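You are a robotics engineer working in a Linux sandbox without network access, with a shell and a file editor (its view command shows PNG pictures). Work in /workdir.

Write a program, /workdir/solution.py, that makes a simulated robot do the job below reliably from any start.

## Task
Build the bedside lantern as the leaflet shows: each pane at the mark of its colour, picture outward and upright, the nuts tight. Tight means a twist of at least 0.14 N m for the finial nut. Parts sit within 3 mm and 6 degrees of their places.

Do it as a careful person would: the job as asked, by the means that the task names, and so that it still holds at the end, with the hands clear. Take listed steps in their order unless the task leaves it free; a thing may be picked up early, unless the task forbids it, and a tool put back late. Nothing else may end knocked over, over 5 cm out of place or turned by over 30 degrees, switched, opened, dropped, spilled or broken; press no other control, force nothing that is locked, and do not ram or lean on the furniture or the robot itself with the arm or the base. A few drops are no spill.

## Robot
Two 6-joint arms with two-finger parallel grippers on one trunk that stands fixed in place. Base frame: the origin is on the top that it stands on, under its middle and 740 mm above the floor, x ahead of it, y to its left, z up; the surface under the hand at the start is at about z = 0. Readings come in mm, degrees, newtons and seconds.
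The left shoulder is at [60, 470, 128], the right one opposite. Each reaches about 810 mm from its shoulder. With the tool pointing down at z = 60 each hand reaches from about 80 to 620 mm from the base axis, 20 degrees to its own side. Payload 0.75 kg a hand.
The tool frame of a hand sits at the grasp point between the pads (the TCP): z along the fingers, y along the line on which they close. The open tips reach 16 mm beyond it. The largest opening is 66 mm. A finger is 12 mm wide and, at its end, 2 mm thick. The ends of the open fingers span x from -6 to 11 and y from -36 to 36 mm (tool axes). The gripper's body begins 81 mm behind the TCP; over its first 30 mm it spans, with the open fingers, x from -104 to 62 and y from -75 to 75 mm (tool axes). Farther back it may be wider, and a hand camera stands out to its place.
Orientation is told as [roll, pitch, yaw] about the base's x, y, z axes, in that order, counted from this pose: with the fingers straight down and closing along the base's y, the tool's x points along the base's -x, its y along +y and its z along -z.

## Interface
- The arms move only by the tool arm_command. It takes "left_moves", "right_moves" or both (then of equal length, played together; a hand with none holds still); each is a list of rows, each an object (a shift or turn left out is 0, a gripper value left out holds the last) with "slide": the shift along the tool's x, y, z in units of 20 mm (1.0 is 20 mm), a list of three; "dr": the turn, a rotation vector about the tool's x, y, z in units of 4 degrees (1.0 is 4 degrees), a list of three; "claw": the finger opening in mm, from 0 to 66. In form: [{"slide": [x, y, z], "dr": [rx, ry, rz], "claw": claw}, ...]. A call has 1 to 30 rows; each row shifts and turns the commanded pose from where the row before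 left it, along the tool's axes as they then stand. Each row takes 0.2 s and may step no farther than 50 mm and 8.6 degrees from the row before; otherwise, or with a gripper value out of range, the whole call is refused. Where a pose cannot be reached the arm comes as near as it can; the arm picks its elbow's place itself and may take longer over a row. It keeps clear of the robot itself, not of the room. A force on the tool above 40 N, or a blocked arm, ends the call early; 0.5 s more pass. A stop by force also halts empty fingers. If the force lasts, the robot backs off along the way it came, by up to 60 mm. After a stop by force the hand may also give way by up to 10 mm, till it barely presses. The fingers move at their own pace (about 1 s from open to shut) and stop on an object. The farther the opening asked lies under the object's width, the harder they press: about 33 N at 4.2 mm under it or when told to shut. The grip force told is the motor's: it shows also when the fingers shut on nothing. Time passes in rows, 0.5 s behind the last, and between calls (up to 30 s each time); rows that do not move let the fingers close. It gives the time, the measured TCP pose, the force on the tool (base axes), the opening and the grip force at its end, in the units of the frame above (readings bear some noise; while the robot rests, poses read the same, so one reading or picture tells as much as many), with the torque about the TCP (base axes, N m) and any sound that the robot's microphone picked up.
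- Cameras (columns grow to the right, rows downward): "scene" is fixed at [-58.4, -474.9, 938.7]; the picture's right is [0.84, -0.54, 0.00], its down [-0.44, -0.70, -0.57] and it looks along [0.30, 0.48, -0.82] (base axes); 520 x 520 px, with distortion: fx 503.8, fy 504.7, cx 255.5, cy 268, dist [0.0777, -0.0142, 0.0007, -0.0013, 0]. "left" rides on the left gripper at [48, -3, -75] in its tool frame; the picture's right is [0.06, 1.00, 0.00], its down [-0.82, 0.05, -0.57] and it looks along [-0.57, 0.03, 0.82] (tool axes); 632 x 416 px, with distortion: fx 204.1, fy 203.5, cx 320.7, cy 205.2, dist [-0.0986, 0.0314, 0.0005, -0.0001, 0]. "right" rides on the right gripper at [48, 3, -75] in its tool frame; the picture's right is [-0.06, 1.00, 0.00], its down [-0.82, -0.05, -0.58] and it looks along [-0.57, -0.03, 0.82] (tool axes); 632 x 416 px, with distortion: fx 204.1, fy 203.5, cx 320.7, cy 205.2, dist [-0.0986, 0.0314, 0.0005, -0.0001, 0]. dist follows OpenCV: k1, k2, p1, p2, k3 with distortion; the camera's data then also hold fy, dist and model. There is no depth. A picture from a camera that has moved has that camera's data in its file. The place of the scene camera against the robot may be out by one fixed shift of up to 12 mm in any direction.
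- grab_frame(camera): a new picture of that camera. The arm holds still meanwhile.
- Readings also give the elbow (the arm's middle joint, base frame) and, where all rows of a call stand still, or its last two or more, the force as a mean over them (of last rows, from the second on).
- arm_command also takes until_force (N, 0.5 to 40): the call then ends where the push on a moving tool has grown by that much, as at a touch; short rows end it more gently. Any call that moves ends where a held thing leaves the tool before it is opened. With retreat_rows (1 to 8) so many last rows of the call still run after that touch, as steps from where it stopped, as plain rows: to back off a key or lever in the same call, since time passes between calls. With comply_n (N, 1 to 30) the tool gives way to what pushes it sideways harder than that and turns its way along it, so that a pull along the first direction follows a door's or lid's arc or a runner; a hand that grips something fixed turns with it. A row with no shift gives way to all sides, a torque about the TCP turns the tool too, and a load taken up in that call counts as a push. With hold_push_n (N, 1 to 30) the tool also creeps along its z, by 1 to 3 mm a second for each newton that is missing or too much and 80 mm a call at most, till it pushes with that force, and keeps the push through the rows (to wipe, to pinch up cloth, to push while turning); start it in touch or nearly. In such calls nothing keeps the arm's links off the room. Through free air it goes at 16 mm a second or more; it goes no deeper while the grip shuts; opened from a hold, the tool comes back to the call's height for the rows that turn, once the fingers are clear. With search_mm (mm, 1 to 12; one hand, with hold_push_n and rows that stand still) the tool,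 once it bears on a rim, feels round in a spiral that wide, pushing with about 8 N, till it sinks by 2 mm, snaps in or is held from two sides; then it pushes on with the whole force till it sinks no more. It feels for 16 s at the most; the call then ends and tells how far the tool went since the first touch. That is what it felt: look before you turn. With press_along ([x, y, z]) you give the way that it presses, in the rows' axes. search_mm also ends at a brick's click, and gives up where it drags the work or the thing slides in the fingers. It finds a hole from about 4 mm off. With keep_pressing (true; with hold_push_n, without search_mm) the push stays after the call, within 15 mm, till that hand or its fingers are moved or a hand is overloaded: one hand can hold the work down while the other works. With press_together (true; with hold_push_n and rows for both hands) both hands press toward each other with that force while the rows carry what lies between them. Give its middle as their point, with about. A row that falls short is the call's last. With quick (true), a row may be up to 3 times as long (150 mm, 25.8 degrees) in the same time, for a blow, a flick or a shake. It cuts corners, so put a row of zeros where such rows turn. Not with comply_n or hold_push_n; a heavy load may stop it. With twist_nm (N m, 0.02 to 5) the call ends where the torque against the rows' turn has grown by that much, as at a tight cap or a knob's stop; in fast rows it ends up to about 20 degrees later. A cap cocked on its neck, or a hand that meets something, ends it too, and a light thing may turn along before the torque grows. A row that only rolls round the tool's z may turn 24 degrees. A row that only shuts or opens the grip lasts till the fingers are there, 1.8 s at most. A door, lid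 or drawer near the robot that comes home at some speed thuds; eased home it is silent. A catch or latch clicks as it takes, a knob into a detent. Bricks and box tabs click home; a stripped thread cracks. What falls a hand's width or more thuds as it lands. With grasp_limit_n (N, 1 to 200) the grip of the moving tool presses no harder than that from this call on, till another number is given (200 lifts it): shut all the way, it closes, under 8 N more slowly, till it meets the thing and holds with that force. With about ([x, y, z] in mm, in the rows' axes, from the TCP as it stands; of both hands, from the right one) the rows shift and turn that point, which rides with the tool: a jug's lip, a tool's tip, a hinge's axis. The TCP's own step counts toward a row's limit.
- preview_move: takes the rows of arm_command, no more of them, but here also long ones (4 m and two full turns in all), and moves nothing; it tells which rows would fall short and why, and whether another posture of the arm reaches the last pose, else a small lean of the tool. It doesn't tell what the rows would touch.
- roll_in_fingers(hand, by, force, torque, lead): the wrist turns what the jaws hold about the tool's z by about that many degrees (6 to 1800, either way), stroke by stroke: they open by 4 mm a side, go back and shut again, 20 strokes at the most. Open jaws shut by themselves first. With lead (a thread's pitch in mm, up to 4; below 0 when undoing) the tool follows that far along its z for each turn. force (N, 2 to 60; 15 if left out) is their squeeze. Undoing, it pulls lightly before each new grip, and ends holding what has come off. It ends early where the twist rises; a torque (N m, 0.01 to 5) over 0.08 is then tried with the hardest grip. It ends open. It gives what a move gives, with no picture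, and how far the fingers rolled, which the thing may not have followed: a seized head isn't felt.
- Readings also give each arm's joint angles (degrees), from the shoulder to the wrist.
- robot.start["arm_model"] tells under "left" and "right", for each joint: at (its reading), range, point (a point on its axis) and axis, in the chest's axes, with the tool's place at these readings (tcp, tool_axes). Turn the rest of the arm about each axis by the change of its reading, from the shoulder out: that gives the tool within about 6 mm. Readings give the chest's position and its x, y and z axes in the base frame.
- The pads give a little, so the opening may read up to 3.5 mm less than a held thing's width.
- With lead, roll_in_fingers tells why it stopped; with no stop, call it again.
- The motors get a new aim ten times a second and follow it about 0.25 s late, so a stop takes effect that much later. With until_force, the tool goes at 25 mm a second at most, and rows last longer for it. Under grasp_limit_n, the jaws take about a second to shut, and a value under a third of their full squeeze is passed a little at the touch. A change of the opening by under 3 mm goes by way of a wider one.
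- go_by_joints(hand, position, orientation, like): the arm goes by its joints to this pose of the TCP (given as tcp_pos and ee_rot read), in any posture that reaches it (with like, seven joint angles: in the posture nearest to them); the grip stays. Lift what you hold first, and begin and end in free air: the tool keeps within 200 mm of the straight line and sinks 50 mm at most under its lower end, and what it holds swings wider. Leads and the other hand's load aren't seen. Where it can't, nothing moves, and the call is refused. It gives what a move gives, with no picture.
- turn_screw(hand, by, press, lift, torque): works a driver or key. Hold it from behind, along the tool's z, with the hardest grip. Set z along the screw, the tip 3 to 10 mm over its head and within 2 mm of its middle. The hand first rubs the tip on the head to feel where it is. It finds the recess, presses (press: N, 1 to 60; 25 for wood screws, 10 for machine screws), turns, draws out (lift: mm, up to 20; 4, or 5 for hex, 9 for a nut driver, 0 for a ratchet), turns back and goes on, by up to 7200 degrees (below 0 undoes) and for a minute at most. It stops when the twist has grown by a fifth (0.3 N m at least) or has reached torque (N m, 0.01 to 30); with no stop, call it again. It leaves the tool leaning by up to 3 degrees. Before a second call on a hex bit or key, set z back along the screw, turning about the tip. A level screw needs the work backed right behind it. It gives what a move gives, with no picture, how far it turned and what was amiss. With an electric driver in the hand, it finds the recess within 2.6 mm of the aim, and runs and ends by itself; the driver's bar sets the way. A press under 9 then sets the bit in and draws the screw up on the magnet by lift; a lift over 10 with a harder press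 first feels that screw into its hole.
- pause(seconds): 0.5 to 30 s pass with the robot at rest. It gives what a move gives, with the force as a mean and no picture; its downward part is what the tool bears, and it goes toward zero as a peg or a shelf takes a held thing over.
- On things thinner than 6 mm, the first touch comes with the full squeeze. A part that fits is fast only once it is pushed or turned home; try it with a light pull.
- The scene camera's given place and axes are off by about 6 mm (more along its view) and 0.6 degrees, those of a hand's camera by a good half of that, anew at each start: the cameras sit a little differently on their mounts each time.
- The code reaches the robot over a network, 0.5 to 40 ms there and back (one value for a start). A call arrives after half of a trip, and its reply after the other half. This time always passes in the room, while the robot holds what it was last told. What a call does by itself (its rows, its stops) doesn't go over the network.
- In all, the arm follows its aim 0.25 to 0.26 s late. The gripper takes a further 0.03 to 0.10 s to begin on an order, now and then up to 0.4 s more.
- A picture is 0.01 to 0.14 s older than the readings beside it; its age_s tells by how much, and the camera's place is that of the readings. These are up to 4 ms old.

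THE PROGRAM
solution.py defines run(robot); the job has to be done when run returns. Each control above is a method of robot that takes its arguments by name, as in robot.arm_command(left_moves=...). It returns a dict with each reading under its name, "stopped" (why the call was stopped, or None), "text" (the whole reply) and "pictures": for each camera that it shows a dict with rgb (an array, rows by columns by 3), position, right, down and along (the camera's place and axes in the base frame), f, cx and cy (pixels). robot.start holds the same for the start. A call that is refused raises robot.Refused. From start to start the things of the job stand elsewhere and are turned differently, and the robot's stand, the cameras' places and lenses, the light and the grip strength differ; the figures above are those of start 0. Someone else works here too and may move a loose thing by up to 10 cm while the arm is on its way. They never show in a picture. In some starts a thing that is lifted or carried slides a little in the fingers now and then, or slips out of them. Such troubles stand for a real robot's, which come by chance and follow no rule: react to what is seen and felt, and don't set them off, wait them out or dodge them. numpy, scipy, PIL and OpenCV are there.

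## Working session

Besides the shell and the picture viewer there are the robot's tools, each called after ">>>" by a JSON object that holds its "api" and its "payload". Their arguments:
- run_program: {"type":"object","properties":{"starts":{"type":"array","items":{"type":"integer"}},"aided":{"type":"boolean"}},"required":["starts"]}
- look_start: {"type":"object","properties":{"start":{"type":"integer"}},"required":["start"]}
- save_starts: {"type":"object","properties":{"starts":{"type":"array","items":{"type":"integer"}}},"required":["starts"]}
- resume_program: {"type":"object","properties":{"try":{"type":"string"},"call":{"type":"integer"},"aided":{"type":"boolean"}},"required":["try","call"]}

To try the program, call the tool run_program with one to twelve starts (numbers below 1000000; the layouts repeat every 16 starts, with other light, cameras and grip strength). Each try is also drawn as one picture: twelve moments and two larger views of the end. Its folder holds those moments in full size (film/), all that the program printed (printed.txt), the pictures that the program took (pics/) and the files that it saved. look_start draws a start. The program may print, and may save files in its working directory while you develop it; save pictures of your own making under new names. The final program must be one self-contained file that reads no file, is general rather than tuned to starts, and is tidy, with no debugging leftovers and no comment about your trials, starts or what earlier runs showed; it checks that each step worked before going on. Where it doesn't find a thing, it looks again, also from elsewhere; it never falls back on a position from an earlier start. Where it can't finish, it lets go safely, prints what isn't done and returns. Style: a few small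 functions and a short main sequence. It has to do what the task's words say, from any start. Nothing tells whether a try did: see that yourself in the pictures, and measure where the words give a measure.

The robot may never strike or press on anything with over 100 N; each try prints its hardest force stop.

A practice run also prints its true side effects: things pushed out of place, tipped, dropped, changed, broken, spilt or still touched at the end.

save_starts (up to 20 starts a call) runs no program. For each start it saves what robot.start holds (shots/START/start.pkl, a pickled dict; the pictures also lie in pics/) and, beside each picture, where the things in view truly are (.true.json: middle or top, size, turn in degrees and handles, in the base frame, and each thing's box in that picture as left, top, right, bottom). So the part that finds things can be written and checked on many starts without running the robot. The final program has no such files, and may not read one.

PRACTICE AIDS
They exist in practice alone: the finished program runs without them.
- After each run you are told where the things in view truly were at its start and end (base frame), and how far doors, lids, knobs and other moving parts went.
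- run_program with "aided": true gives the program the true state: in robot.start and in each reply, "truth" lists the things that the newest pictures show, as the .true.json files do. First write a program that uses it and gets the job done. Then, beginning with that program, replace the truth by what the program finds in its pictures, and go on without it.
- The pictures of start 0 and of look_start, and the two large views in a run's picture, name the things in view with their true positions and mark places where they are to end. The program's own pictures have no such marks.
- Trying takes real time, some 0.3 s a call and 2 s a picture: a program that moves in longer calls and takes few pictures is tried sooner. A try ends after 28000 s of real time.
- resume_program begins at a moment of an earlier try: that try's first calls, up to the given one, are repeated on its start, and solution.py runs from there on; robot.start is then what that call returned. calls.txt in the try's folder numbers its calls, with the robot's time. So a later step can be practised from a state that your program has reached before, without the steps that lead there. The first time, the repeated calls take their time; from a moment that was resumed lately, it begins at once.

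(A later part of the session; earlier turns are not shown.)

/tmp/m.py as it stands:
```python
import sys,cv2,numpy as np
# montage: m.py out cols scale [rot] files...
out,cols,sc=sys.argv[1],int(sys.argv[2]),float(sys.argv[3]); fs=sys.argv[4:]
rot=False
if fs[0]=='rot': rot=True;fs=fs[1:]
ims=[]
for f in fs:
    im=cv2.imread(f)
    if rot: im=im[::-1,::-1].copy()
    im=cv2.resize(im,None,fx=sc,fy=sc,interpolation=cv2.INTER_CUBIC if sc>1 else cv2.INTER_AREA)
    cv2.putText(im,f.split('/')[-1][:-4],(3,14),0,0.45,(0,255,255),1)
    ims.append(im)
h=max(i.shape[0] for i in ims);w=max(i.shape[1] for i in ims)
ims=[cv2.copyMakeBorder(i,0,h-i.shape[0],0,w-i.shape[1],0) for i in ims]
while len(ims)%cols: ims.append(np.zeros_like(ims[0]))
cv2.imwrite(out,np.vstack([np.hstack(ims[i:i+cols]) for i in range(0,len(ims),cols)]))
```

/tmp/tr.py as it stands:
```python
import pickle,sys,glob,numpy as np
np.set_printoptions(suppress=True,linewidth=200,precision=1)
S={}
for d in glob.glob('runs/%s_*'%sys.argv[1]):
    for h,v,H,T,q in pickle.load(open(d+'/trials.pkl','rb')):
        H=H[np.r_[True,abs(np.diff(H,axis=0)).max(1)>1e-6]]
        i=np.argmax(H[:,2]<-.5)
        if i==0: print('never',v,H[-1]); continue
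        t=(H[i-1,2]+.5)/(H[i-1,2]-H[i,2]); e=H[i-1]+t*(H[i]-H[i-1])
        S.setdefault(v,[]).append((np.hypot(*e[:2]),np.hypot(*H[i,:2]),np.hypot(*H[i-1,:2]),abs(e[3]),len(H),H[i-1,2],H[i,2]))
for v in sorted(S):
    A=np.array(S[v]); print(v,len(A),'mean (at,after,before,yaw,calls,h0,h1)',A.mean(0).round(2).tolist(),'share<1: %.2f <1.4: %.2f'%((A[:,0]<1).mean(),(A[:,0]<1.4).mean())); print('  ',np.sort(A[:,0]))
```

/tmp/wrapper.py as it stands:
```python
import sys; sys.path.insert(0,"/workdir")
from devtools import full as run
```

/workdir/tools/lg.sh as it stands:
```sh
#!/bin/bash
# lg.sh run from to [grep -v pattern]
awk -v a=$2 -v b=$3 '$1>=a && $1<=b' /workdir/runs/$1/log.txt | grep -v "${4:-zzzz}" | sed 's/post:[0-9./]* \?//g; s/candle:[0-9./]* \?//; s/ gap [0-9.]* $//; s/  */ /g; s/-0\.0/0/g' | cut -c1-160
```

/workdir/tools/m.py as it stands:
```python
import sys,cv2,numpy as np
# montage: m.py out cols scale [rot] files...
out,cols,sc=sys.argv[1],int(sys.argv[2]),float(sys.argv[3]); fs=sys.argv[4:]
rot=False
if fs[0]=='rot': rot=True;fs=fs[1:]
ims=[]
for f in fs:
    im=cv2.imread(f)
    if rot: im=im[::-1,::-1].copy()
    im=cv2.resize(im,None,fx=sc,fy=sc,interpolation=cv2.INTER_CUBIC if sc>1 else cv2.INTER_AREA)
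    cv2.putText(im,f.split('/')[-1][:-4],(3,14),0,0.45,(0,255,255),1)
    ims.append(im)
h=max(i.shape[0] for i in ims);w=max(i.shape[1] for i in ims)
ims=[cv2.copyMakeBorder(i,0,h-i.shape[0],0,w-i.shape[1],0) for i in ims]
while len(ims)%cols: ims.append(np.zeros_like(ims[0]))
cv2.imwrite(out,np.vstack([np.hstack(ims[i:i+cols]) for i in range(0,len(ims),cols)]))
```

>>> {"api": "run_program", "payload": {"starts": [103,106,96], "aided": true}}

```text
start 103: the program ran to its end; ended at 436 s after 415 calls; force stops 0; side effects: none; picture: runs/049_start103/film.png
truly, at the start (base frame, mm): lantern base middle [244.0, -11.0, 86.0], turned -78.0 degrees; battery candle middle [305.0, -451.0, 29.0], turned -153.0 degrees; corner post middle [125.0, 140.0, 69.0], turned -90.0 degrees; corner post middle [125.0, 206.0, 69.0], turned -90.0 degrees; corner post middle [125.0, 272.0, 69.0], turned -90.0 degrees; corner post middle [125.0, 338.0, 69.0], turned -90.0 degrees; lantern pane middle [343.0, 305.0, 67.0], turned -90.0 degrees; lantern pane middle [225.0, 170.0, 67.0], turned -90.0 degrees; lantern pane middle [223.0, 305.0, 67.0], turned -90.0 degrees; lantern pane middle [343.0, 170.0, 67.0], turned -90.0 degrees; top frame middle [310.0, -205.0, 25.0], turned -90.0 degrees; lantern roof middle [18.0, -128.0, 22.0], turned -159.0 degrees; finial nut middle [149.0, -351.0, 21.0], turned 11.0 degrees; finial nut middle [254.0, -372.0, 21.0], turned -67.0 degrees; finial nut middle [311.0, -335.0, 21.0], turned 90.0 degrees; finial nut middle [506.0, -262.0, 12.0], turned 16.0 degrees
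truly, at the end (base frame, mm): lantern base middle [244.0, -11.0, 86.0], turned -78.0 degrees; battery candle middle [305.0, -451.0, 29.0], turned -153.0 degrees; corner post middle [125.0, 140.0, 69.0], turned -90.0 degrees; corner post middle [125.0, 206.0, 69.0], turned -90.0 degrees; corner post middle [125.0, 272.0, 69.0], turned -90.0 degrees; corner post middle [125.0, 338.0, 69.0], turned -90.0 degrees; lantern pane middle [343.0, 305.0, 67.0], turned -90.0 degrees; lantern pane middle [225.0, 170.0, 67.0], turned -90.0 degrees; lantern pane middle [223.0, 305.0, 67.0], turned -90.0 degrees; lantern pane middle [343.0, 170.0, 67.0], turned -90.0 degrees; top frame middle [310.0, -205.0, 25.0], turned -90.0 degrees; lantern roof middle [18.0, -128.0, 22.0], turned -159.0 degrees; finial nut middle [254.0, -372.0, 21.0], turned -67.0 degrees; finial nut middle [311.0, -335.0, 21.0], turned 90.0 degrees; finial nut middle [506.0, -262.0, 12.0], turned 16.0 degrees; lantern project board middle [245.0, 0.0, 11.0], turned -90.0 degrees

start 106: the program ran to its end; ended at 462 s after 445 calls; force stops 0; side effects: none; picture: runs/049_start106/film.png
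truly, at the start (base frame, mm): lantern base middle [381.0, -13.0, 86.0], turned 72.0 degrees; battery candle middle [154.0, -48.0, 33.0], turned 116.0 degrees; corner post middle [225.0, 140.0, 69.0], turned -90.0 degrees; corner post middle [225.0, 206.0, 69.0], turned -90.0 degrees; corner post middle [225.0, 272.0, 69.0], turned -90.0 degrees; corner post middle [225.0, 338.0, 69.0], turned -90.0 degrees; lantern pane middle [443.0, 305.0, 67.0], turned -90.0 degrees; lantern pane middle [325.0, 170.0, 67.0], turned -90.0 degrees; lantern pane middle [323.0, 305.0, 67.0], turned -90.0 degrees; lantern pane middle [443.0, 170.0, 67.0], turned -90.0 degrees; top frame middle [410.0, -205.0, 25.0], turned -90.0 degrees; lantern roof middle [205.0, -317.0, 31.0], turned 150.0 degrees; finial nut middle [335.0, -331.0, 21.0], turned 67.0 degrees; finial nut middle [379.0, -380.0, 21.0], turned -180.0 degrees; finial nut middle [482.0, -336.0, 21.0], turned 45.0 degrees; finial nut middle [498.0, -384.0, 21.0], turned -85.0 degrees
truly, at the end (base frame, mm): lantern base middle [381.0, -13.0, 86.0], turned 72.0 degrees; battery candle middle [154.0, -48.0, 33.0], turned 116.0 degrees; corner post middle [225.0, 140.0, 69.0], turned -90.0 degrees; corner post middle [225.0, 206.0, 69.0], turned -90.0 degrees; corner post middle [225.0, 272.0, 69.0], turned -90.0 degrees; corner post middle [225.0, 338.0, 69.0], turned -90.0 degrees; lantern pane middle [443.0, 305.0, 67.0], turned -90.0 degrees; lantern pane middle [325.0, 170.0, 67.0], turned -90.0 degrees; lantern pane middle [323.0, 305.0, 67.0], turned -90.0 degrees; lantern pane middle [443.0, 170.0, 67.0], turned -90.0 degrees; top frame middle [410.0, -205.0, 25.0], turned -90.0 degrees; lantern roof middle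 [205.0, -317.0, 31.0], turned 150.0 degrees; finial nut middle [335.0, -331.0, 21.0], turned 67.0 degrees; finial nut middle [379.0, -380.0, 21.0], turned -180.0 degrees; finial nut middle [482.0, -336.0, 21.0], turned 45.0 degrees; finial nut middle [498.0, -384.0, 21.0], turned -85.0 degrees

start 96: the program ran to its end; ended at 452 s after 436 calls; force stops 0; side effects: none; picture: runs/049_start96/film.png
truly, at the start (base frame, mm): lantern base middle [273.0, 27.0, 86.0], turned -102.0 degrees; battery candle middle [123.0, -88.0, 29.0], turned -31.0 degrees; corner post middle [225.0, 190.0, 69.0], turned -90.0 degrees; corner post middle [225.0, 256.0, 69.0], turned -90.0 degrees; corner post middle [225.0, 322.0, 69.0], turned -90.0 degrees; corner post middle [225.0, 388.0, 69.0], turned -90.0 degrees; lantern pane middle [443.0, 355.0, 67.0], turned -90.0 degrees; lantern pane middle [325.0, 220.0, 67.0], turned -90.0 degrees; lantern pane middle [323.0, 355.0, 67.0], turned -90.0 degrees; lantern pane middle [443.0, 220.0, 67.0], turned -90.0 degrees; top frame middle [410.0, -155.0, 25.0], turned -90.0 degrees; lantern roof middle [315.0, -412.0, 22.0], turned -30.0 degrees; finial nut middle [210.0, -181.0, 21.0], turned 118.0 degrees; finial nut middle [241.0, -264.0, 21.0], turned 110.0 degrees; finial nut middle [388.0, -286.0, 21.0], turned -164.0 degrees; finial nut middle [456.0, -323.0, 21.0], turned 27.0 degrees
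truly, at the end (base frame, mm): lantern base middle [273.0, 27.0, 86.0], turned -102.0 degrees; battery candle middle [123.0, -88.0, 29.0], turned -31.0 degrees; corner post middle [225.0, 190.0, 69.0], turned -90.0 degrees; corner post middle [225.0, 256.0, 69.0], turned -90.0 degrees; corner post middle [225.0, 322.0, 69.0], turned -90.0 degrees; corner post middle [225.0, 388.0, 69.0], turned -90.0 degrees; lantern pane middle [443.0, 355.0, 67.0], turned -90.0 degrees; lantern pane middle [325.0, 220.0, 67.0], turned -90.0 degrees; lantern pane middle [323.0, 355.0, 67.0], turned -90.0 degrees; lantern pane middle [443.0, 220.0, 67.0], turned -90.0 degrees; top frame middle [410.0, -155.0, 25.0], turned -90.0 degrees; lantern roof middle [315.0, -412.0, 22.0], turned -30.0 degrees; finial nut middle [210.0, -181.0, 21.0], turned 118.0 degrees; finial nut middle [241.0, -264.0, 21.0], turned 110.0 degrees; finial nut middle [388.0, -286.0, 21.0], turned -164.0 degrees; finial nut middle [456.0, -323.0, 21.0], turned 27.0 degrees
```

```bash
cd /workdir; python3 /tmp/tr.py 049
```

```text
A 24 mean (at,after,before,yaw,calls,h0,h1) [0.5, 0.7, 0.49, 0.13, 11.79, 0.89, -1.87] share<1: 0.88 <1.4: 0.96
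   [0.1 0.1 0.1 0.2 0.2 0.2 0.3 0.3 0.3 0.3 0.3 0.4 0.4 0.4 0.4 0.5 0.6 0.6 0.7 0.8 0.9 1.  1.1 1.8]
B 24 mean (at,after,before,yaw,calls,h0,h1) [0.54, 0.81, 0.54, 0.12, 12.58, 0.34, -1.76] share<1: 0.83 <1.4: 1.00
   [0.1 0.1 0.2 0.3 0.3 0.3 0.3 0.3 0.3 0.4 0.4 0.4 0.4 0.5 0.5 0.5 0.6 0.7 0.8 1.  1.  1.1 1.2 1.2]
C 24 mean (at,after,before,yaw,calls,h0,h1) [0.5, 0.7, 0.44, 0.08, 11.38, 1.26, -1.63] share<1: 0.96 <1.4: 1.00
   [0.1 0.2 0.2 0.2 0.2 0.3 0.3 0.3 0.3 0.3 0.4 0.4 0.4 0.5 0.6 0.6 0.6 0.7 0.7 0.7 0.8 0.9 1.  1.1]
D 24 mean (at,after,before,yaw,calls,h0,h1) [0.58, 0.79, 0.57, 0.06, 12.38, 0.77, -1.68] share<1: 0.92 <1.4: 1.00
   [0.1 0.2 0.2 0.3 0.4 0.4 0.4 0.4 0.4 0.5 0.5 0.5 0.5 0.6 0.6 0.8 0.8 0.8 0.8 0.9 0.9 0.9 1.1 1.2]
```

```bash
cd /workdir; cp /tmp/wrapper.py solution.py; mkdir -p old/src10; cp src/* old/src10/; tools/lg.sh 043_start103 735 772 "look"; grep -n "MISHAP" runs/043_start107/log.txt
```

```text
736 along 29.9 at [-1.0 -0.4 26.1] [0.0 -0.3 -0.3] F [0 0 -4]
737 along 51.0 at [-0.7 -0.8 51.0] [0.1 -0.4 -0.4] F [0 0 -6]
739 CHECK_HOLD l t 720.5 gap 2.0 [341.6 302.5 156.3] [1.6 0 -0.9 0 0.1 -0.1] true[341 304 117]y-90.0t4 d[-3 -1 -1]
741 WATCH r t 729.8 gap 66.0 [41.1 -132.1 261.4] [19.6 0 93.8 121.9 -122.1 -10.8] true[227 -48 89]y14.0t0 d[65 -39 -151]
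741 INSERT red pane l aside [0.0 0.0 0.0]
743 track l 0.82 [0 0.6 0.0 0 0.0 0.1] tilt 0.2
743 track r 0.84 [0.2 0.2 0.0 0.0 0 0.0] tilt 0.2
745 CHECK_HOLD l t 725.2 gap 2.0 [162.7 -12.0 277.7] [2.6 -0.1 3.2 -0.1 0.0 -0.1] true[159 -10 235]y-76.0t0 d[-3 -1 -0]
750 track l 0.83 [0.2 -0.1 0 0.0 0 0] tilt 0.2
750 track r 0.85 [0.0 0.1 0.0 0 0.0 0.0] tilt 0.2
752 steer 2 moves, left [-0.3 -0.1 -2.1 -0.3 0.1 0]
753 along 119 at [0.5 -1.8 120.0] [0.7 0.1 0] F [-1 6 -4]
759 steer 6 moves, left [0.2 1.3 -1.0 0 0 0.0]
760 along 114.5 at [-1.3 -3.7 117.5] [0.7 -0.2 0.0] F [-1 3 -1]
761 along 110 at [-1.5 -4.8 116.1] [0.6 -0.2 0.0] F [-1 8 4]
762 along 110 at [-1.4 -5.2 116.1] [0.5 -0.2 0.0] F [-1 13 10]
763 along 110 at [-1.8 -5.7 112.8] [0.1 -0.1 0.0] F [-3 12 10]
764 along 110 at [-2.4 -5.6 110.0] [-0.2 -0.1 0.0] F [-2 5 13]
765 WIGGLE F [-2 4 12]
767 track l 0.36 [0.0 0.0 0.0 0 0 0.0] tilt 0.2
767 track r 0.30 [0.0 0.0 0.0 0 0 0.0] tilt 0.2
767 MISHAP in set_down the base is not where it was
769 along 135.6 at [-3.0 -5.7 133.7] [-0.9 -0.6 0.1] F [-1 7 -4]
770 along 151.0 at [-3.1 -5.9 151.1] [-0.5 -0.5 0.1] F [-2 12 -8]
772 WATCH r t 761.6 gap 66.0 [211.0 170.5 216.0] [20.4 0 97.9 121.9 -122.1 -10.6] true[342 170 66]y-90.0t4 d[-3 -135 -50]
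772 INSERT red pane l aside [0.0 0.0 0.0]
715:707 MISHAP in set_down the base is not where it was
1282:1603 MISHAP in set_down the base is not where it was
1808:2277 MISHAP in set_down the nut does not go in
1922:2609 MISHAP in new_stroke the nut is not between the fingers
1923:2609 MISHAP in tighten the nut is not between the fingers
```

```bash
cd /workdir; tools/lg.sh 043_start107 685 712 "look"; echo; tools/lg.sh 043_start107 1575 1606 "look"; python3 tools/m.py /tmp/a.png 2 0.55 runs/043_start103/t0767l.jpg runs/043_start103/t0767r.jpg runs/043_start107/t0707*.jpg runs/043_start107/t1603*.jpg
```

```text
685 WIGGLE F [2 -7 12]
687 track l 0.79 [0.1 -0.4 0.0 -0.1 0.0 -0.3] tilt 0.2
687 track r 0.68 [0 0.0 0 0.0 0 0.1] tilt 0.2
689 CHECK_HOLD l t 671.8 gap 2.0 [200.4 0.3 236.6] [0.6 -0.3 -2.1 -1.3 5.3 -0.4] true[204 4 199]y-90.0t5 d[3 -2 -1]
689 NOTIN red pane depth 116 at [1.9 2.6 110.9] [-5.1 1.1 1.2] true[204 4 199]y-90.0t5 d[3 -2 -1]
691 along 140.8 at [2.6 2.5 141.7] [-4.5 1.4 1.2] F [-3 10 -6]
691 INSERT red pane l aside [-0.6 -0.6 0.0]
693 track l 0.85 [-0.2 0.4 -0.1 0 0 0] tilt 0.2
693 track r 0.66 [0 0 0.0 0 0.0 0.0] tilt 0.2
695 CHECK_HOLD l t 675.4 gap 2.0 [200.6 0.5 267.9] [0.4 0.1 -1.3 -0.5 5.6 -0.2] true[204 4 230]y-91.0t5 d[3 -2 -0]
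700 track l 0.87 [0.1 0.1 0 0.0 0.0 0] tilt 0.2
700 track r 0.68 [-0.1 0 0.0 0 0 0.1] tilt 0.2
700 steer 0 moves, left [0.2 0.0 -0.1 0 -0.2 -0.1]
701 along 119 at [-0.8 -0.7 120.0] [0.3 -0.1 0.1] F [-2 6 -4]
701 steer 0 moves, left [0.2 0.3 0 -0.1 -0.2 0.1]
702 along 114.5 at [-0.8 -1.7 116.2] [-0.1 -0.3 0.1] F [-2 9 -2]
703 along 110 at [-0.5 -3.5 116.2] [-0.1 -0.2 0.1] F [-2 9 3]
704 along 110 at [0.7 -4.3 115.9] [0.1 -0.3 0.3] F [-2 8 10]
705 along 110 at [1.7 -5.0 109.3] [-0.8 -0.5 0.4] F [-1 7 8]
707 track l 0.31 [0.0 0.0 0.0 0.0 0.0 0] tilt 0.2
707 track r 0.33 [0.0 0.0 0.0 0.0 0.0 0] tilt 0.2
707 MISHAP in set_down the base is not where it was
709 along 137.4 at [3.0 -6.3 141.5] [-0.3 -0.5 0.1] F [-3 9 -5]
710 along 151.0 at [3.1 -5.8 149.8] [-0.4 -0.5 0.1] F [-3 9 -6]
712 WATCH r t 696.4 gap 66.0 [345.1 135.5 221.0] [27.4 0.8 91.0 118.4 -118.9 -15.9] true[441 170 66]y-90.0t4 d[1 -138 -51]
712 INSERT red pane l aside [0.0 0.0 0.0]

1575 CHECK_HOLD l t 1553.2 gap 18.7 [229.3 47.0 210.3] [-0.7 0.1 1.1 0.2 -0.2 0] true[233 46 202]y-95.0t0 d[4 -1 -1]
1580 track l 0.91 [0.2 -0.1 0.0 0.0 0 0] tilt 0.5
1580 track r 0.76 [0 0.1 0.0 0 0.0 0.0] tilt 0.5
1581 steer 1 moves, left [0.2 0.0 -0.6 0.1 -0.4 0]
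1582 along 6.3 at [-0.1 -0.2 8.9] [-0.2 0.5 0] F [-1 3 -0]
1587 steer 5 moves, left [-0.3 0.0 -0.6 0.2 -0.7 0]
1588 along 1.8 at [0.1 -1.2 3.0] [0.1 -0.5 0] F [-2 5 -1]
1589 along 0.0 at [0.2 -1.8 2.7] [0.1 -0.3 0] F [1 -1 2]
1590 along -0.3 at [-0.8 -1.3 0.1] [0.3 -0.9 -0.1] F [-3 6 2]
1591 along -2.9 at [-0.6 -1.6 -3.0] [0.1 -0.4 -0.1] F [1 -4 11]
1592 along -6.0 at [-0.6 -1.6 -3.0] [0.1 -0.4 -0.1] F [2 -4 14]
1594 track l 0.93 [0.2 0.0 0.0 0.0 0 0.1] tilt 0.4
1594 track r 0.76 [-0.2 -0.1 0.0 0 0.0 0.0] tilt 0.5
1596 CHECK_HOLD l t 1567.0 gap 18.0 [207.0 47.9 177.6] [-1.1 0.1 -3.1 0.4 0.1 0.3] true[210 49 172]y-103.0t0 d[3 -0 -2]
1596 INSERTED nut depth 3.3 at [-0.3 -1.2 1.6] [0.0 -0.4 -0.5] true[210 49 172]y-103.0t0 d[3 -0 -2]
1599 THREAD False rise 1.8 F [1 -3 12]
1601 along 31.3 at [0.9 -0.3 25.5] [0.1 -0.6 -0.2] F [-1 5 -13]
1603 track l 0.16 [0 0 0.0 0 0.0 0] tilt 0.5
1603 track r 0.11 [0 0 0.0 0 0.0 0] tilt 0.5
1603 MISHAP in set_down the base is not where it was
1605 along 38.3 at [-0.7 -0.3 34.7] [0.3 -1.0 -0.2] F [-2 5 -4]
```

View /tmp/a.png

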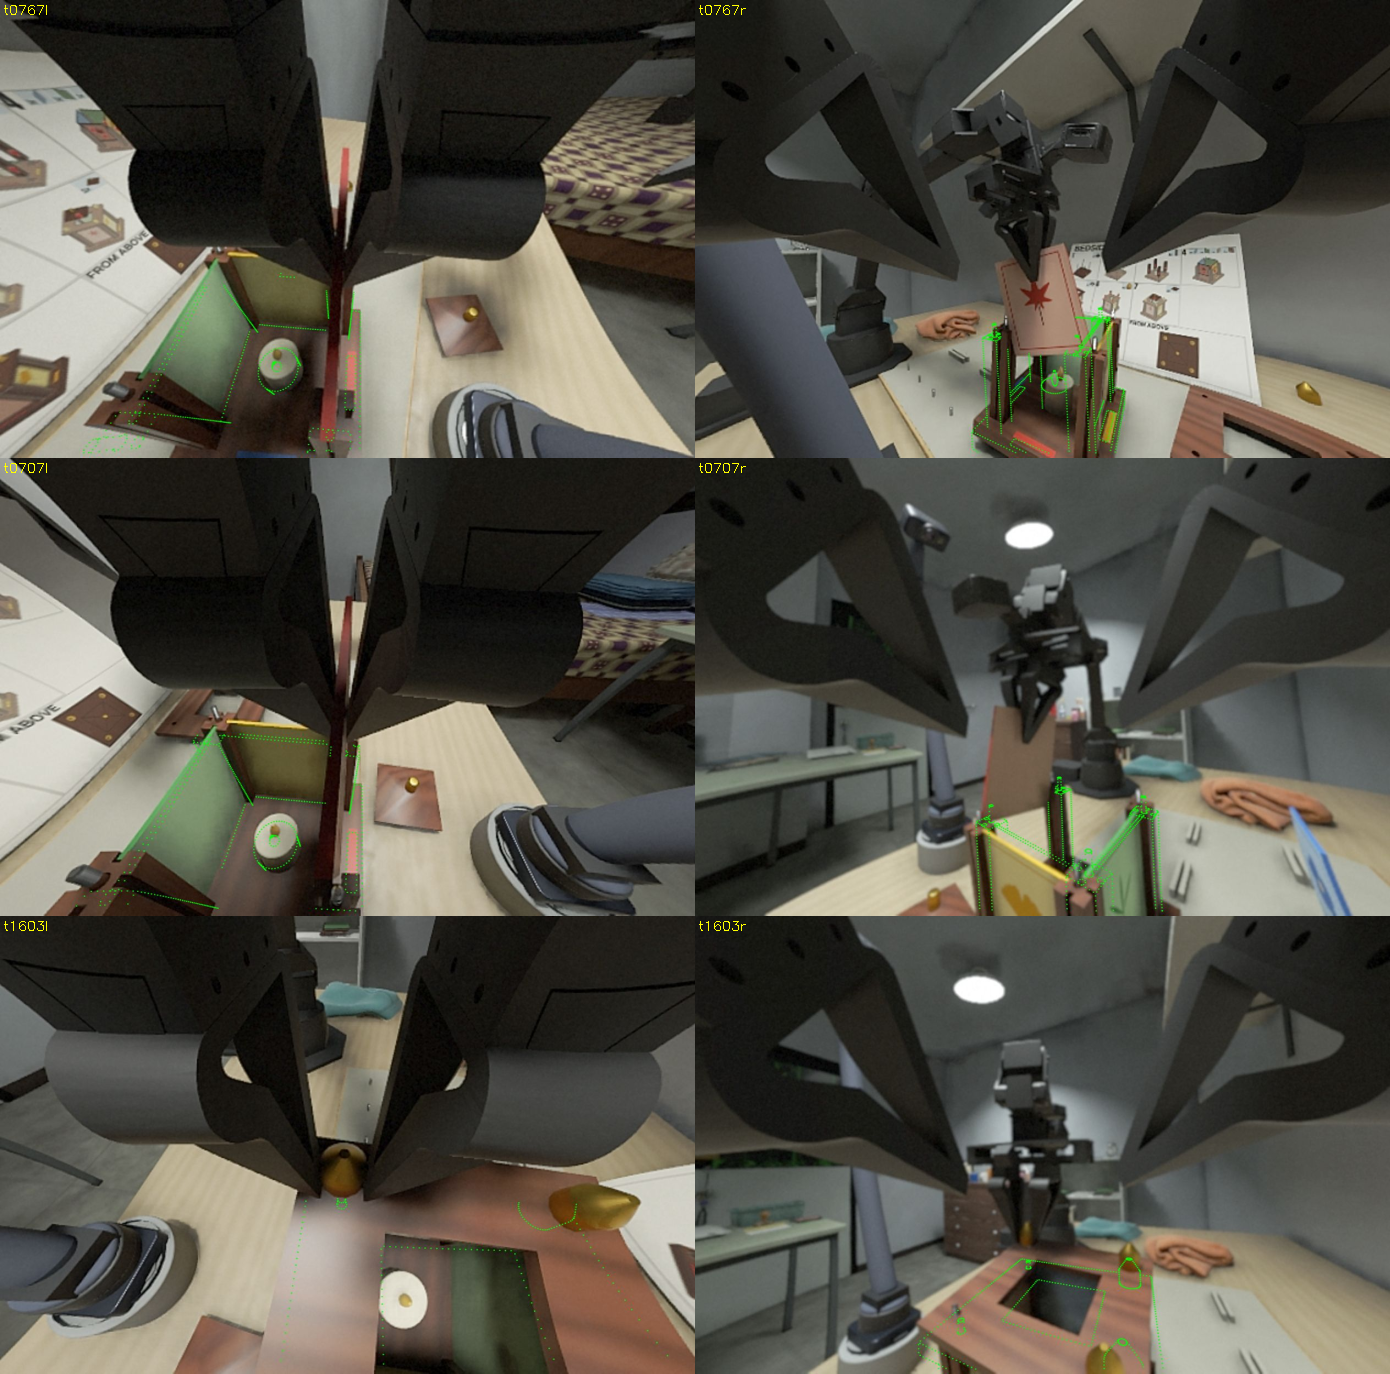

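```bash
cd /workdir; for d in runs/043_start*; do echo $d; grep -B2 THREAD $d/log.txt | grep -v "^--" | awk '/CHECK_HOLD/{c=$0; sub(/.*gap/,"",c); sub(/true.*/,"",c); split(c,p,"\\] \\["); h=p[2]} /INSERTED/{i=$0; sub(/.*at /,"",i); sub(/\] \[.*true/,"] true",i); sub(/y-?[0-9.]*t/," t",i)} /THREAD/{print $1,$3,$5,$7,$8,$9,"| hold",h,"|",i}' | sed 's/-0\.0/0/g' | cut -c1-140; done
```

```text
runs/043_start103
1642 True 4.6 [3 7 11] | hold 1.0 0.4 -0.6 0.9 0.3 0.0]  | [0.2 -1.2 0.6] true[280 -40 172] t0 d[-4 -1 -0]
1834 True 4.5 [1 8 12] | hold -1.5 -0.2 -1.4 0.0 0.8 0.0]  | [-1.1 -1.1 -1.0] true[141 26 172] t0 d[-3 1 1]
2097 True 4.8 [1 -2 11] | hold 1.0 -0.2 -1.1 -0.2 1.0 0]  | [-0.1 -0.4 -0.2] true[239 55 172] t0 d[-3 -1 0]
2273 True 4.8 [-0 0 8] | hold -0.6 0.2 -1.7 -0.2 0.4 0.0]  | [-0.7 -1.0 -0.8] true[177 -76 172] t0 d[-3 -1 0]
runs/043_start106
1147 True 2.9 [7 -9 13] | hold -0.6 -0.1 -0.7 -0.1 -1.0 0.0]  | [-0.4 -0.8 -0.8] true[334 37 172] t0 d[3 -2 0]
1373 True 3.1 [1 4 10] | hold 1.1 -0.2 -0.6 -0.4 -0.3 0.1]  | [-0.1 -0.1 -1.8] true[304 -64 172] t0 d[2 -1 1]
1618 True 4.5 [0 -1 12] | hold 0.6 0.3 -0.4 -0.2 -0.3 -0.1]  | [-0.1 -0.5 -0.4] true[200 -35 172] t0 d[2 -1 -0]
1884 True 4.9 [-0 -1 10] | hold 0.8 0 -1.8 -0.4 -0.1 0.0]  | [-0.3 -0.4 0.4] true[236 65 172] t0 d[2 -1 -1]
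runs/043_start107
1042 True 4.9 [1 1 12] | hold -0.1 -0.3 0.8 0.2 -0.9 0.0]  | [-0.2 0.0 -0.4] true[312 -52 172] t0 d[3 -1 0]
1337 True 4.7 [-2 2 10] | hold -0.6 0.1 -0.1 0.1 -0.4 0.0]  | [-0.7 -0.2 1.1] true[319 47 172] t0 d[3 -2 -1]
1599 False 1.8 [1 -3 12] | hold -1.1 0.1 -3.1 0.4 0.1 0.3]  | [-0.3 -1.2 1.6] true[210 49 172] t0 d[3 -0 -2]
1693 True 4.8 [-4 8 8] | hold 1.3 0 -2.6 -0.1 -1.2 0.1]  | [-0.4 -0.8 1.0] true[203 82 172] t0 d[3 -1 0]
1899 False 1.2 [1 2 9] | hold -0.1 -0.4 -6.5 -0.4 0.4 -0.2]  | [0.4 0.6 1.9] true[195 -26 172] t0 d[2 -2 -2]
1944 False 0.9 [3 8 9] | hold -0.5 0.0 -5.0 -0.5 0.0 0.1]  | [0.5 -0.2 0.3] true[195 -26 172] t0 d[2 -1 -0]
1987 False 0.3 [1 0 8] | hold -1.1 -0.1 -5.3 -0.5 0.1 0.1]  | [0.2 -0.3 -0.2] true[194 -28 172] t0 d[3 -1 0]
2030 False 0.9 [-1 -2 12] | hold -1.1 -0.4 -5.5 -0.4 0.1 0.1]  | [0.7 2.0 0.6] true[194 -28 173] t16 d[4 1 0]
2070 False 0.2 [-1 -7 5] | hold -0.9 -0.3 -5.5 -0.4 0 0.0]  | [0.5 0.5 0.1] true[191 -33 173] t6 d[1 -3 1]
2108 False 0.1 [2 5 12] | hold -2.1 -0.1 -6.6 -0.1 0.6 0.1]  | [-0.1 -0.5 1.3] true[191 -32 173] t5 d[2 -1 -0]
2151 False 0.3 [-3 -10 11] | hold -1.6 -0.5 -6.9 0.1 0.6 0.1]  | [-0.8 2.9 1.8] true[192 -26 174] t14 d[3 2 0]
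2198 False 0.4 [-1 -4 11] | hold -1.5 -0.6 -7.0 0.2 0.7 0.0]  | [-0.1 -0.6 1.7] true[192 -30 174] t14 d[3 1 0]
2232 False 0.2 [-1 -4 10] | hold -1.6 -0.6 -6.9 0.3 0.6 0.0]  | [1.7 1.0 1.7] true[194 -29 174] t14 d[3 1 0]
2277 False 0.3 [-1 -5 10] | hold -1.8 -0.8 -6.7 0.2 0.4 0]  | [-1.2 2.4 1.5] true[191 -27 174] t13 d[3 1 1]
2384 True 4.7 [0 1 9] | hold 0.3 0.2 0.7 0.2 0.8 0.0]  | [0 -1.0 -1.2] true[191 -32 172] t0 d[3 -1 1]
runs/043_start108
1054 True 4.3 [-1 -3 15] | hold -0.4 0.1 -2.3 0.3 0.5 0.1]  | [0.6 0.1 1.3] true[284 -51 172] t0 d[2 0 -1]
1317 True 4.5 [2 -7 14] | hold -0.1 -0.1 -0.9 -0.2 0.3 0.0]  | [0.1 0.2 -0.1] true[278 52 172] t0 d[2 -1 1]
1562 True 4.6 [0 2 12] | hold 0.4 0.1 -1.8 -0.4 -0.5 0.0]  | [-0.1 0 0.8] true[168 49 172] t0 d[2 -0 -1]
1748 True 4.4 [-2 -6 12] | hold -2.8 0.2 -1.1 -0.3 0.4 0.0]  | [-0.2 -0.9 -1.0] true[172 -56 172] t0 d[1 -1 1]
runs/043_start110
1025 True 4.5 [4 -6 12] | hold -0.7 0.2 3.1 0.7 1.2 -0.1]  | [-1.7 -0.5 -2.7] true[321 35 172] t0 d[4 -3 3]
1310 True 3.9 [2 3 15] | hold 0.0 -0.1 -0.4 0.0 0 0.0]  | [-0.3 -0.3 -1.4] true[288 -67 172] t0 d[4 -1 1]
1544 True 4.5 [-0 3 16] | hold -0.4 -0.1 -0.6 -0.2 -0.3 0.0]  | [-0.4 -0.3 -0.5] true[181 -36 172] t0 d[2 -1 -0]
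1831 True 4.5 [-0 0 12] | hold 0.8 -0.2 -1.5 -0.2 0.2 0.0]  | [-1.0 0 0.3] true[213 65 172] t0 d[4 -2 -1]
runs/043_start111
1009 True 4.9 [2 -6 16] | hold 1.3 0.0 -0.7 0.0 -0.4 0.0]  | [0.2 0.2 0] true[291 36 172] t0 d[3 -3 0]
1198 True 4.0 [2 1 10] | hold -1.1 0.1 0.4 -0.4 0.3 0]  | [-0.6 -1.4 -0.6] true[299 -61 172] t0 d[1 -1 1]
1531 True 4.4 [0 -3 11] | hold 0.7 0.2 -0.9 0.3 -0.3 0.0]  | [-0.2 0.4 -0.1] true[184 43 172] t0 d[3 -2 -0]
1729 True 4.8 [0 2 11] | hold 0.6 0.3 -3.5 -0.2 0.6 0.2]  | [0.2 0.3 2.7] true[187 -62 172] t0 d[0 -2 -3]
runs/043_start96
808 True 4.3 [3 6 8] | hold -0.1 0 -0.9 -0.3 -0.6 -0.1]  | [0.5 -0.1 0.2] true[317 -37 172] t0 d[2 3 -0]
1047 True 4.4 [4 -8 10] | hold -0.6 0.4 -0.1 0.9 0.7 0.0]  | [-0.1 -0.1 0.5] true[343 63 172] t0 d[3 3 -0]
1260 True 4.4 [-0 -1 7] | hold -0.9 0.2 -1.4 -0.4 1.2 -0.1]  | [0.4 -0.2 -0.8] true[212 -14 172] t0 d[3 3 -0]
1519 True 5.0 [1 -3 11] | hold 4.3 0.1 -0.3 0.2 -0.3 -0.2]  | [0.7 0.9 0.4] true[229 89 172] t0 d[2 1 -1]
runs/043_start97
820 False 2.4 [2 -3 14] | hold 2.0 -0.1 -2.6 0.2 0.0 0.2]  | [0.5 -1.7 0.9] true[325 115 172] t0 d[-3 -3 -1]
862 True 4.1 [-3 4 10] | hold 1.2 0.2 -0.7 0.8 1.4 0.1]  | [0.3 -1.0 -0.7] true[326 104 172] t0 d[-3 -5 1]
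1153 True 4.0 [1 -3 7] | hold 0.0 0.3 -2.3 0.6 0.3 -0.1]  | [-0.4 -1.5 1.0] true[211 132 172] t0 d[-3 -3 -0]
1539 True 4.5 [0 -1 10] | hold 0.2 0.1 -1.0 -0.4 0.1 0.1]  | [-0.2 -0.5 0.4] true[242 240 172] t1 d[-1 -4 1]
1940 True 5.0 [-0 -0 8] | hold -0.8 0.1 -1.5 0.2 -0.1 0]  | [-0.1 -1.1 1.1] true[131 227 168] t2 d[-1 -1 1]
```

```bash
cd /workdir; tools/lg.sh 043_start107 1835 1899 "look\|track"; awk '$1>=1858 && $1<=1872' runs/043_start107/joints.txt | cut -c1-200
```

```text
1841 steer 0 moves, left [-0.1 0.2 -9.0 -0.2 -0.1 0.1]
1842 steer 0 moves, left [0.3 0.1 -2.0 0 -0.2 0.4]
1845 TAKE_HOLD r t 1838.9 gap 19.0 [449.8 -363.3 29.7] [-0.3 0.0 2.2 0.0 0.2 0.0] true[450 -365 21]y-139.0t0 d[-0 -2 0]
1847 along 30.0 at [0.8 -0.5 30.7] [-0.4 0.0 0.2] F [1 0 -5]
1849 CHECK_HOLD r t 1841.2 gap 19.0 [450.7 -363.4 60.4] [-0.2 -0.3 2.2 -0.1 0.6 0] true[451 -366 52]y-139.0t0 d[0 -2 0]
1852 WATCH l t 1852.5 gap 66.0 [193.6 208.9 292.3] [0 -0.3 20.7 0 -179.4 0.1] true[203 83 167]y53.0t0 d[11 110 -47]
1856 along 7.9 at [0.6 -1.6 6.8] [0.1 -0.1 0.2] F [1 3 3]
1857 along 3.4 at [0.6 -1.8 3.9] [0.1 -0.1 0.2] F [0 3 3]
1858 along 0.9 at [0.5 -0.6 2.7] [0.1 0.1 0.2] F [-0 1 3]
1859 along -0.3 at [0.9 -0.7 -1.3] [0.1 0.1 0.2] F [1 2 2]
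1860 along -4.3 at [0.9 0.0 -2.3] [0.0 0.2 0.2] F [1 2 11]
1861 along -5.3 at [1.0 0.1 -2.3] [-0.1 0.5 0.2] F [0 4 14]
1865 along 27.8 at [-0.3 -0.6 25.7] [0.1 0.5 0.4] F [-2 -6 -4]
1866 along 35.0 at [0.4 -0.6 35.6] [0.0 0.7 0.4] F [-3 -7 -4]
1866 INSERT nut r aside [0.0 0.0 0.0]
1870 CHECK_HOLD r t 1864.0 gap 19.0 [214.0 -24.7 211.0] [0.3 -0.2 1.0 -0.1 0.2 0] true[217 -25 205]y93.0t0 d[3 -1 2]
1881 steer 6 moves, left [-0.9 0.5 -0.2 0.0 -0.4 0.1]
1882 along 6.3 at [0.7 1.1 9.0] [-0.2 0.4 0.1] F [-0 -0 1]
1888 steer 6 moves, left [-0.5 -0.4 -3.8 0.1 -1.0 0.2]
1889 along 1.8 at [0.6 0.5 4.2] [0.1 -0.3 0.2] F [-1 -3 -1]
1890 along 1.2 at [0.3 0.3 1.3] [0.1 -0.8 0.2] F [-3 -9 -1]
1891 along -1.7 at [0.3 0.2 1.3] [0.2 -0.8 0.2] F [-0 -4 8]
1892 along -1.7 at [0.3 0.3 1.2] [0.4 -1.0 0.2] F [-2 -10 5]
1893 along -1.8 at [0.4 0.5 0.9] [0.4 -1.0 0.2] F [0 -5 10]
1894 along -2.1 at [0.6 0.7 -5.3] [0.5 -1.3 0.1] F [2 5 14]
1898 CHECK_HOLD r t 1883.0 gap 18.0 [193.7 -24.0 174.0] [-0.1 -0.4 -6.5 -0.4 0.4 -0.2] true[195 -26 172]y78.0t0 d[2 -2 -2]
1898 INSERTED nut depth 3.3 at [0.4 0.6 1.9] [0.6 -1.0 0.4] true[195 -26 172]y78.0t0 d[2 -2 -2]
1899 THREAD False rise 1.2 F [1 2 9]
1858 r 1 1856.8 d [0.01 0.08 0.55 0.00 -0.57 -0.00] lead [-0.17 -0.05 -0.29 -0.16 -0.40 0.10] q [71 34 57 -1 89 -163] p [214.8 -24.5 178.2] F [-0 1 3] M [-0.17 0.14 -0.01] gap 19.0 24.3
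1859 r 1 1857.5 d [0.01 0.02 0.55 0.00 -0.56 -0.00] lead [-0.13 -0.05 -0.48 -0.16 -0.21 0.13] q [71 34 58 -1 89 -163] p [215.1 -24.6 174.2] F [1 2 2] M [-0.17 0.14 -0.02] gap 19.0 24.0
1860 r 1 1858.3 d [0.01 0.02 0.54 0.00 -0.56 -0.00] lead [-0.11 -0.09 -0.05 -0.23 -0.47 0.14] q [71 34 58 -1 88 -163] p [215.2 -23.9 173.1] F [1 2 11] M [-0.27 0.13 -0.02] gap 19.0 23.8
1861 r 1 1859.0 d [0.01 0.03 0.53 0.00 -0.56 -0.00] lead [-0.10 0.18 0.09 -0.24 -0.58 0.24] q [71 34 58 -1 88 -163] p [215.2 -24.0 173.1] F [0 4 14] M [-0.32 0.07 0.01] gap 19.0 23.6
1862 r 1 1859.8 d [0.00 -0.34 -0.17 0.00 -0.00 0.00] lead [-0.11 -0.09 -0.19 -0.21 -0.44 0.22] q [71 34 58 -1 88 -163] p [215.2 -24.0 173.1] F [1 3 7] M [-0.20 0.10 -0.06] gap 19.0 24.4
1863 r 1 1860.5 d [0.00 0.25 0.13 -0.00 0.00 0.00] lead [-0.11 0.17 -0.06 -0.21 -0.44 0.22] q [71 34 58 -1 88 -163] p [215.2 -24.0 173.1] F [0 4 12] M [-0.27 0.08 -0.02] gap 19.0 24.3
1864 r 3 1861.7 d [0.11 -1.40 -0.44 0.21 0.44 -0.22] lead [-0.04 -1.17 -0.59 0.12 0.09 0.06] q [71 34 58 -1 88 -163] p [215.3 -24.1 173.2] F [1 2 -1] M [0.13 -0.07 0.01] gap 19.0 23.9
1865 r 4 1863.0 d [-0.07 0.57 -6.34 0.00 5.93 -0.00] lead [-0.23 -0.62 -1.56 0.16 0.45 -0.09] q [71 34 53 -1 93 -163] p [213.9 -24.4 201.1] F [-2 -6 -4] M [0.17 -0.08 0.01] gap 19.0 24.6
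1866 r 2 1864.0 d [-0.02 0.37 -2.04 0.00 1.88 -0.00] lead [-0.15 -0.26 -1.69 0.13 0.65 0.03] q [71 34 51 -1 95 -163] p [214.6 -24.5 211.0] F [-3 -7 -4] M [0.17 -0.08 -0.06] gap 19.0 24.3
1871 r 4 1865.8 d [2.64 -5.27 8.25 -0.14 -5.67 2.96] lead [0.09 -1.50 -0.58 -0.08 -0.11 0.44] q [73 30 58 -1 90 -160] p [192.2 -29.0 205.9] F [3 11 2] M [-0.18 0.10 0.02] gap 19.0 23.7
1872 r 3 1867.0 d [0.03 2.33 0.20 0.18 -0.47 0.24] lead [0.05 0.18 -0.87 0.10 -0.07 0.50] q [73 30 59 -1 89 -160] p [192.0 -27.9 198.1] F [-1 -3 -1] M [0.12 0.00 0.00] gap 19.0 24.0
```

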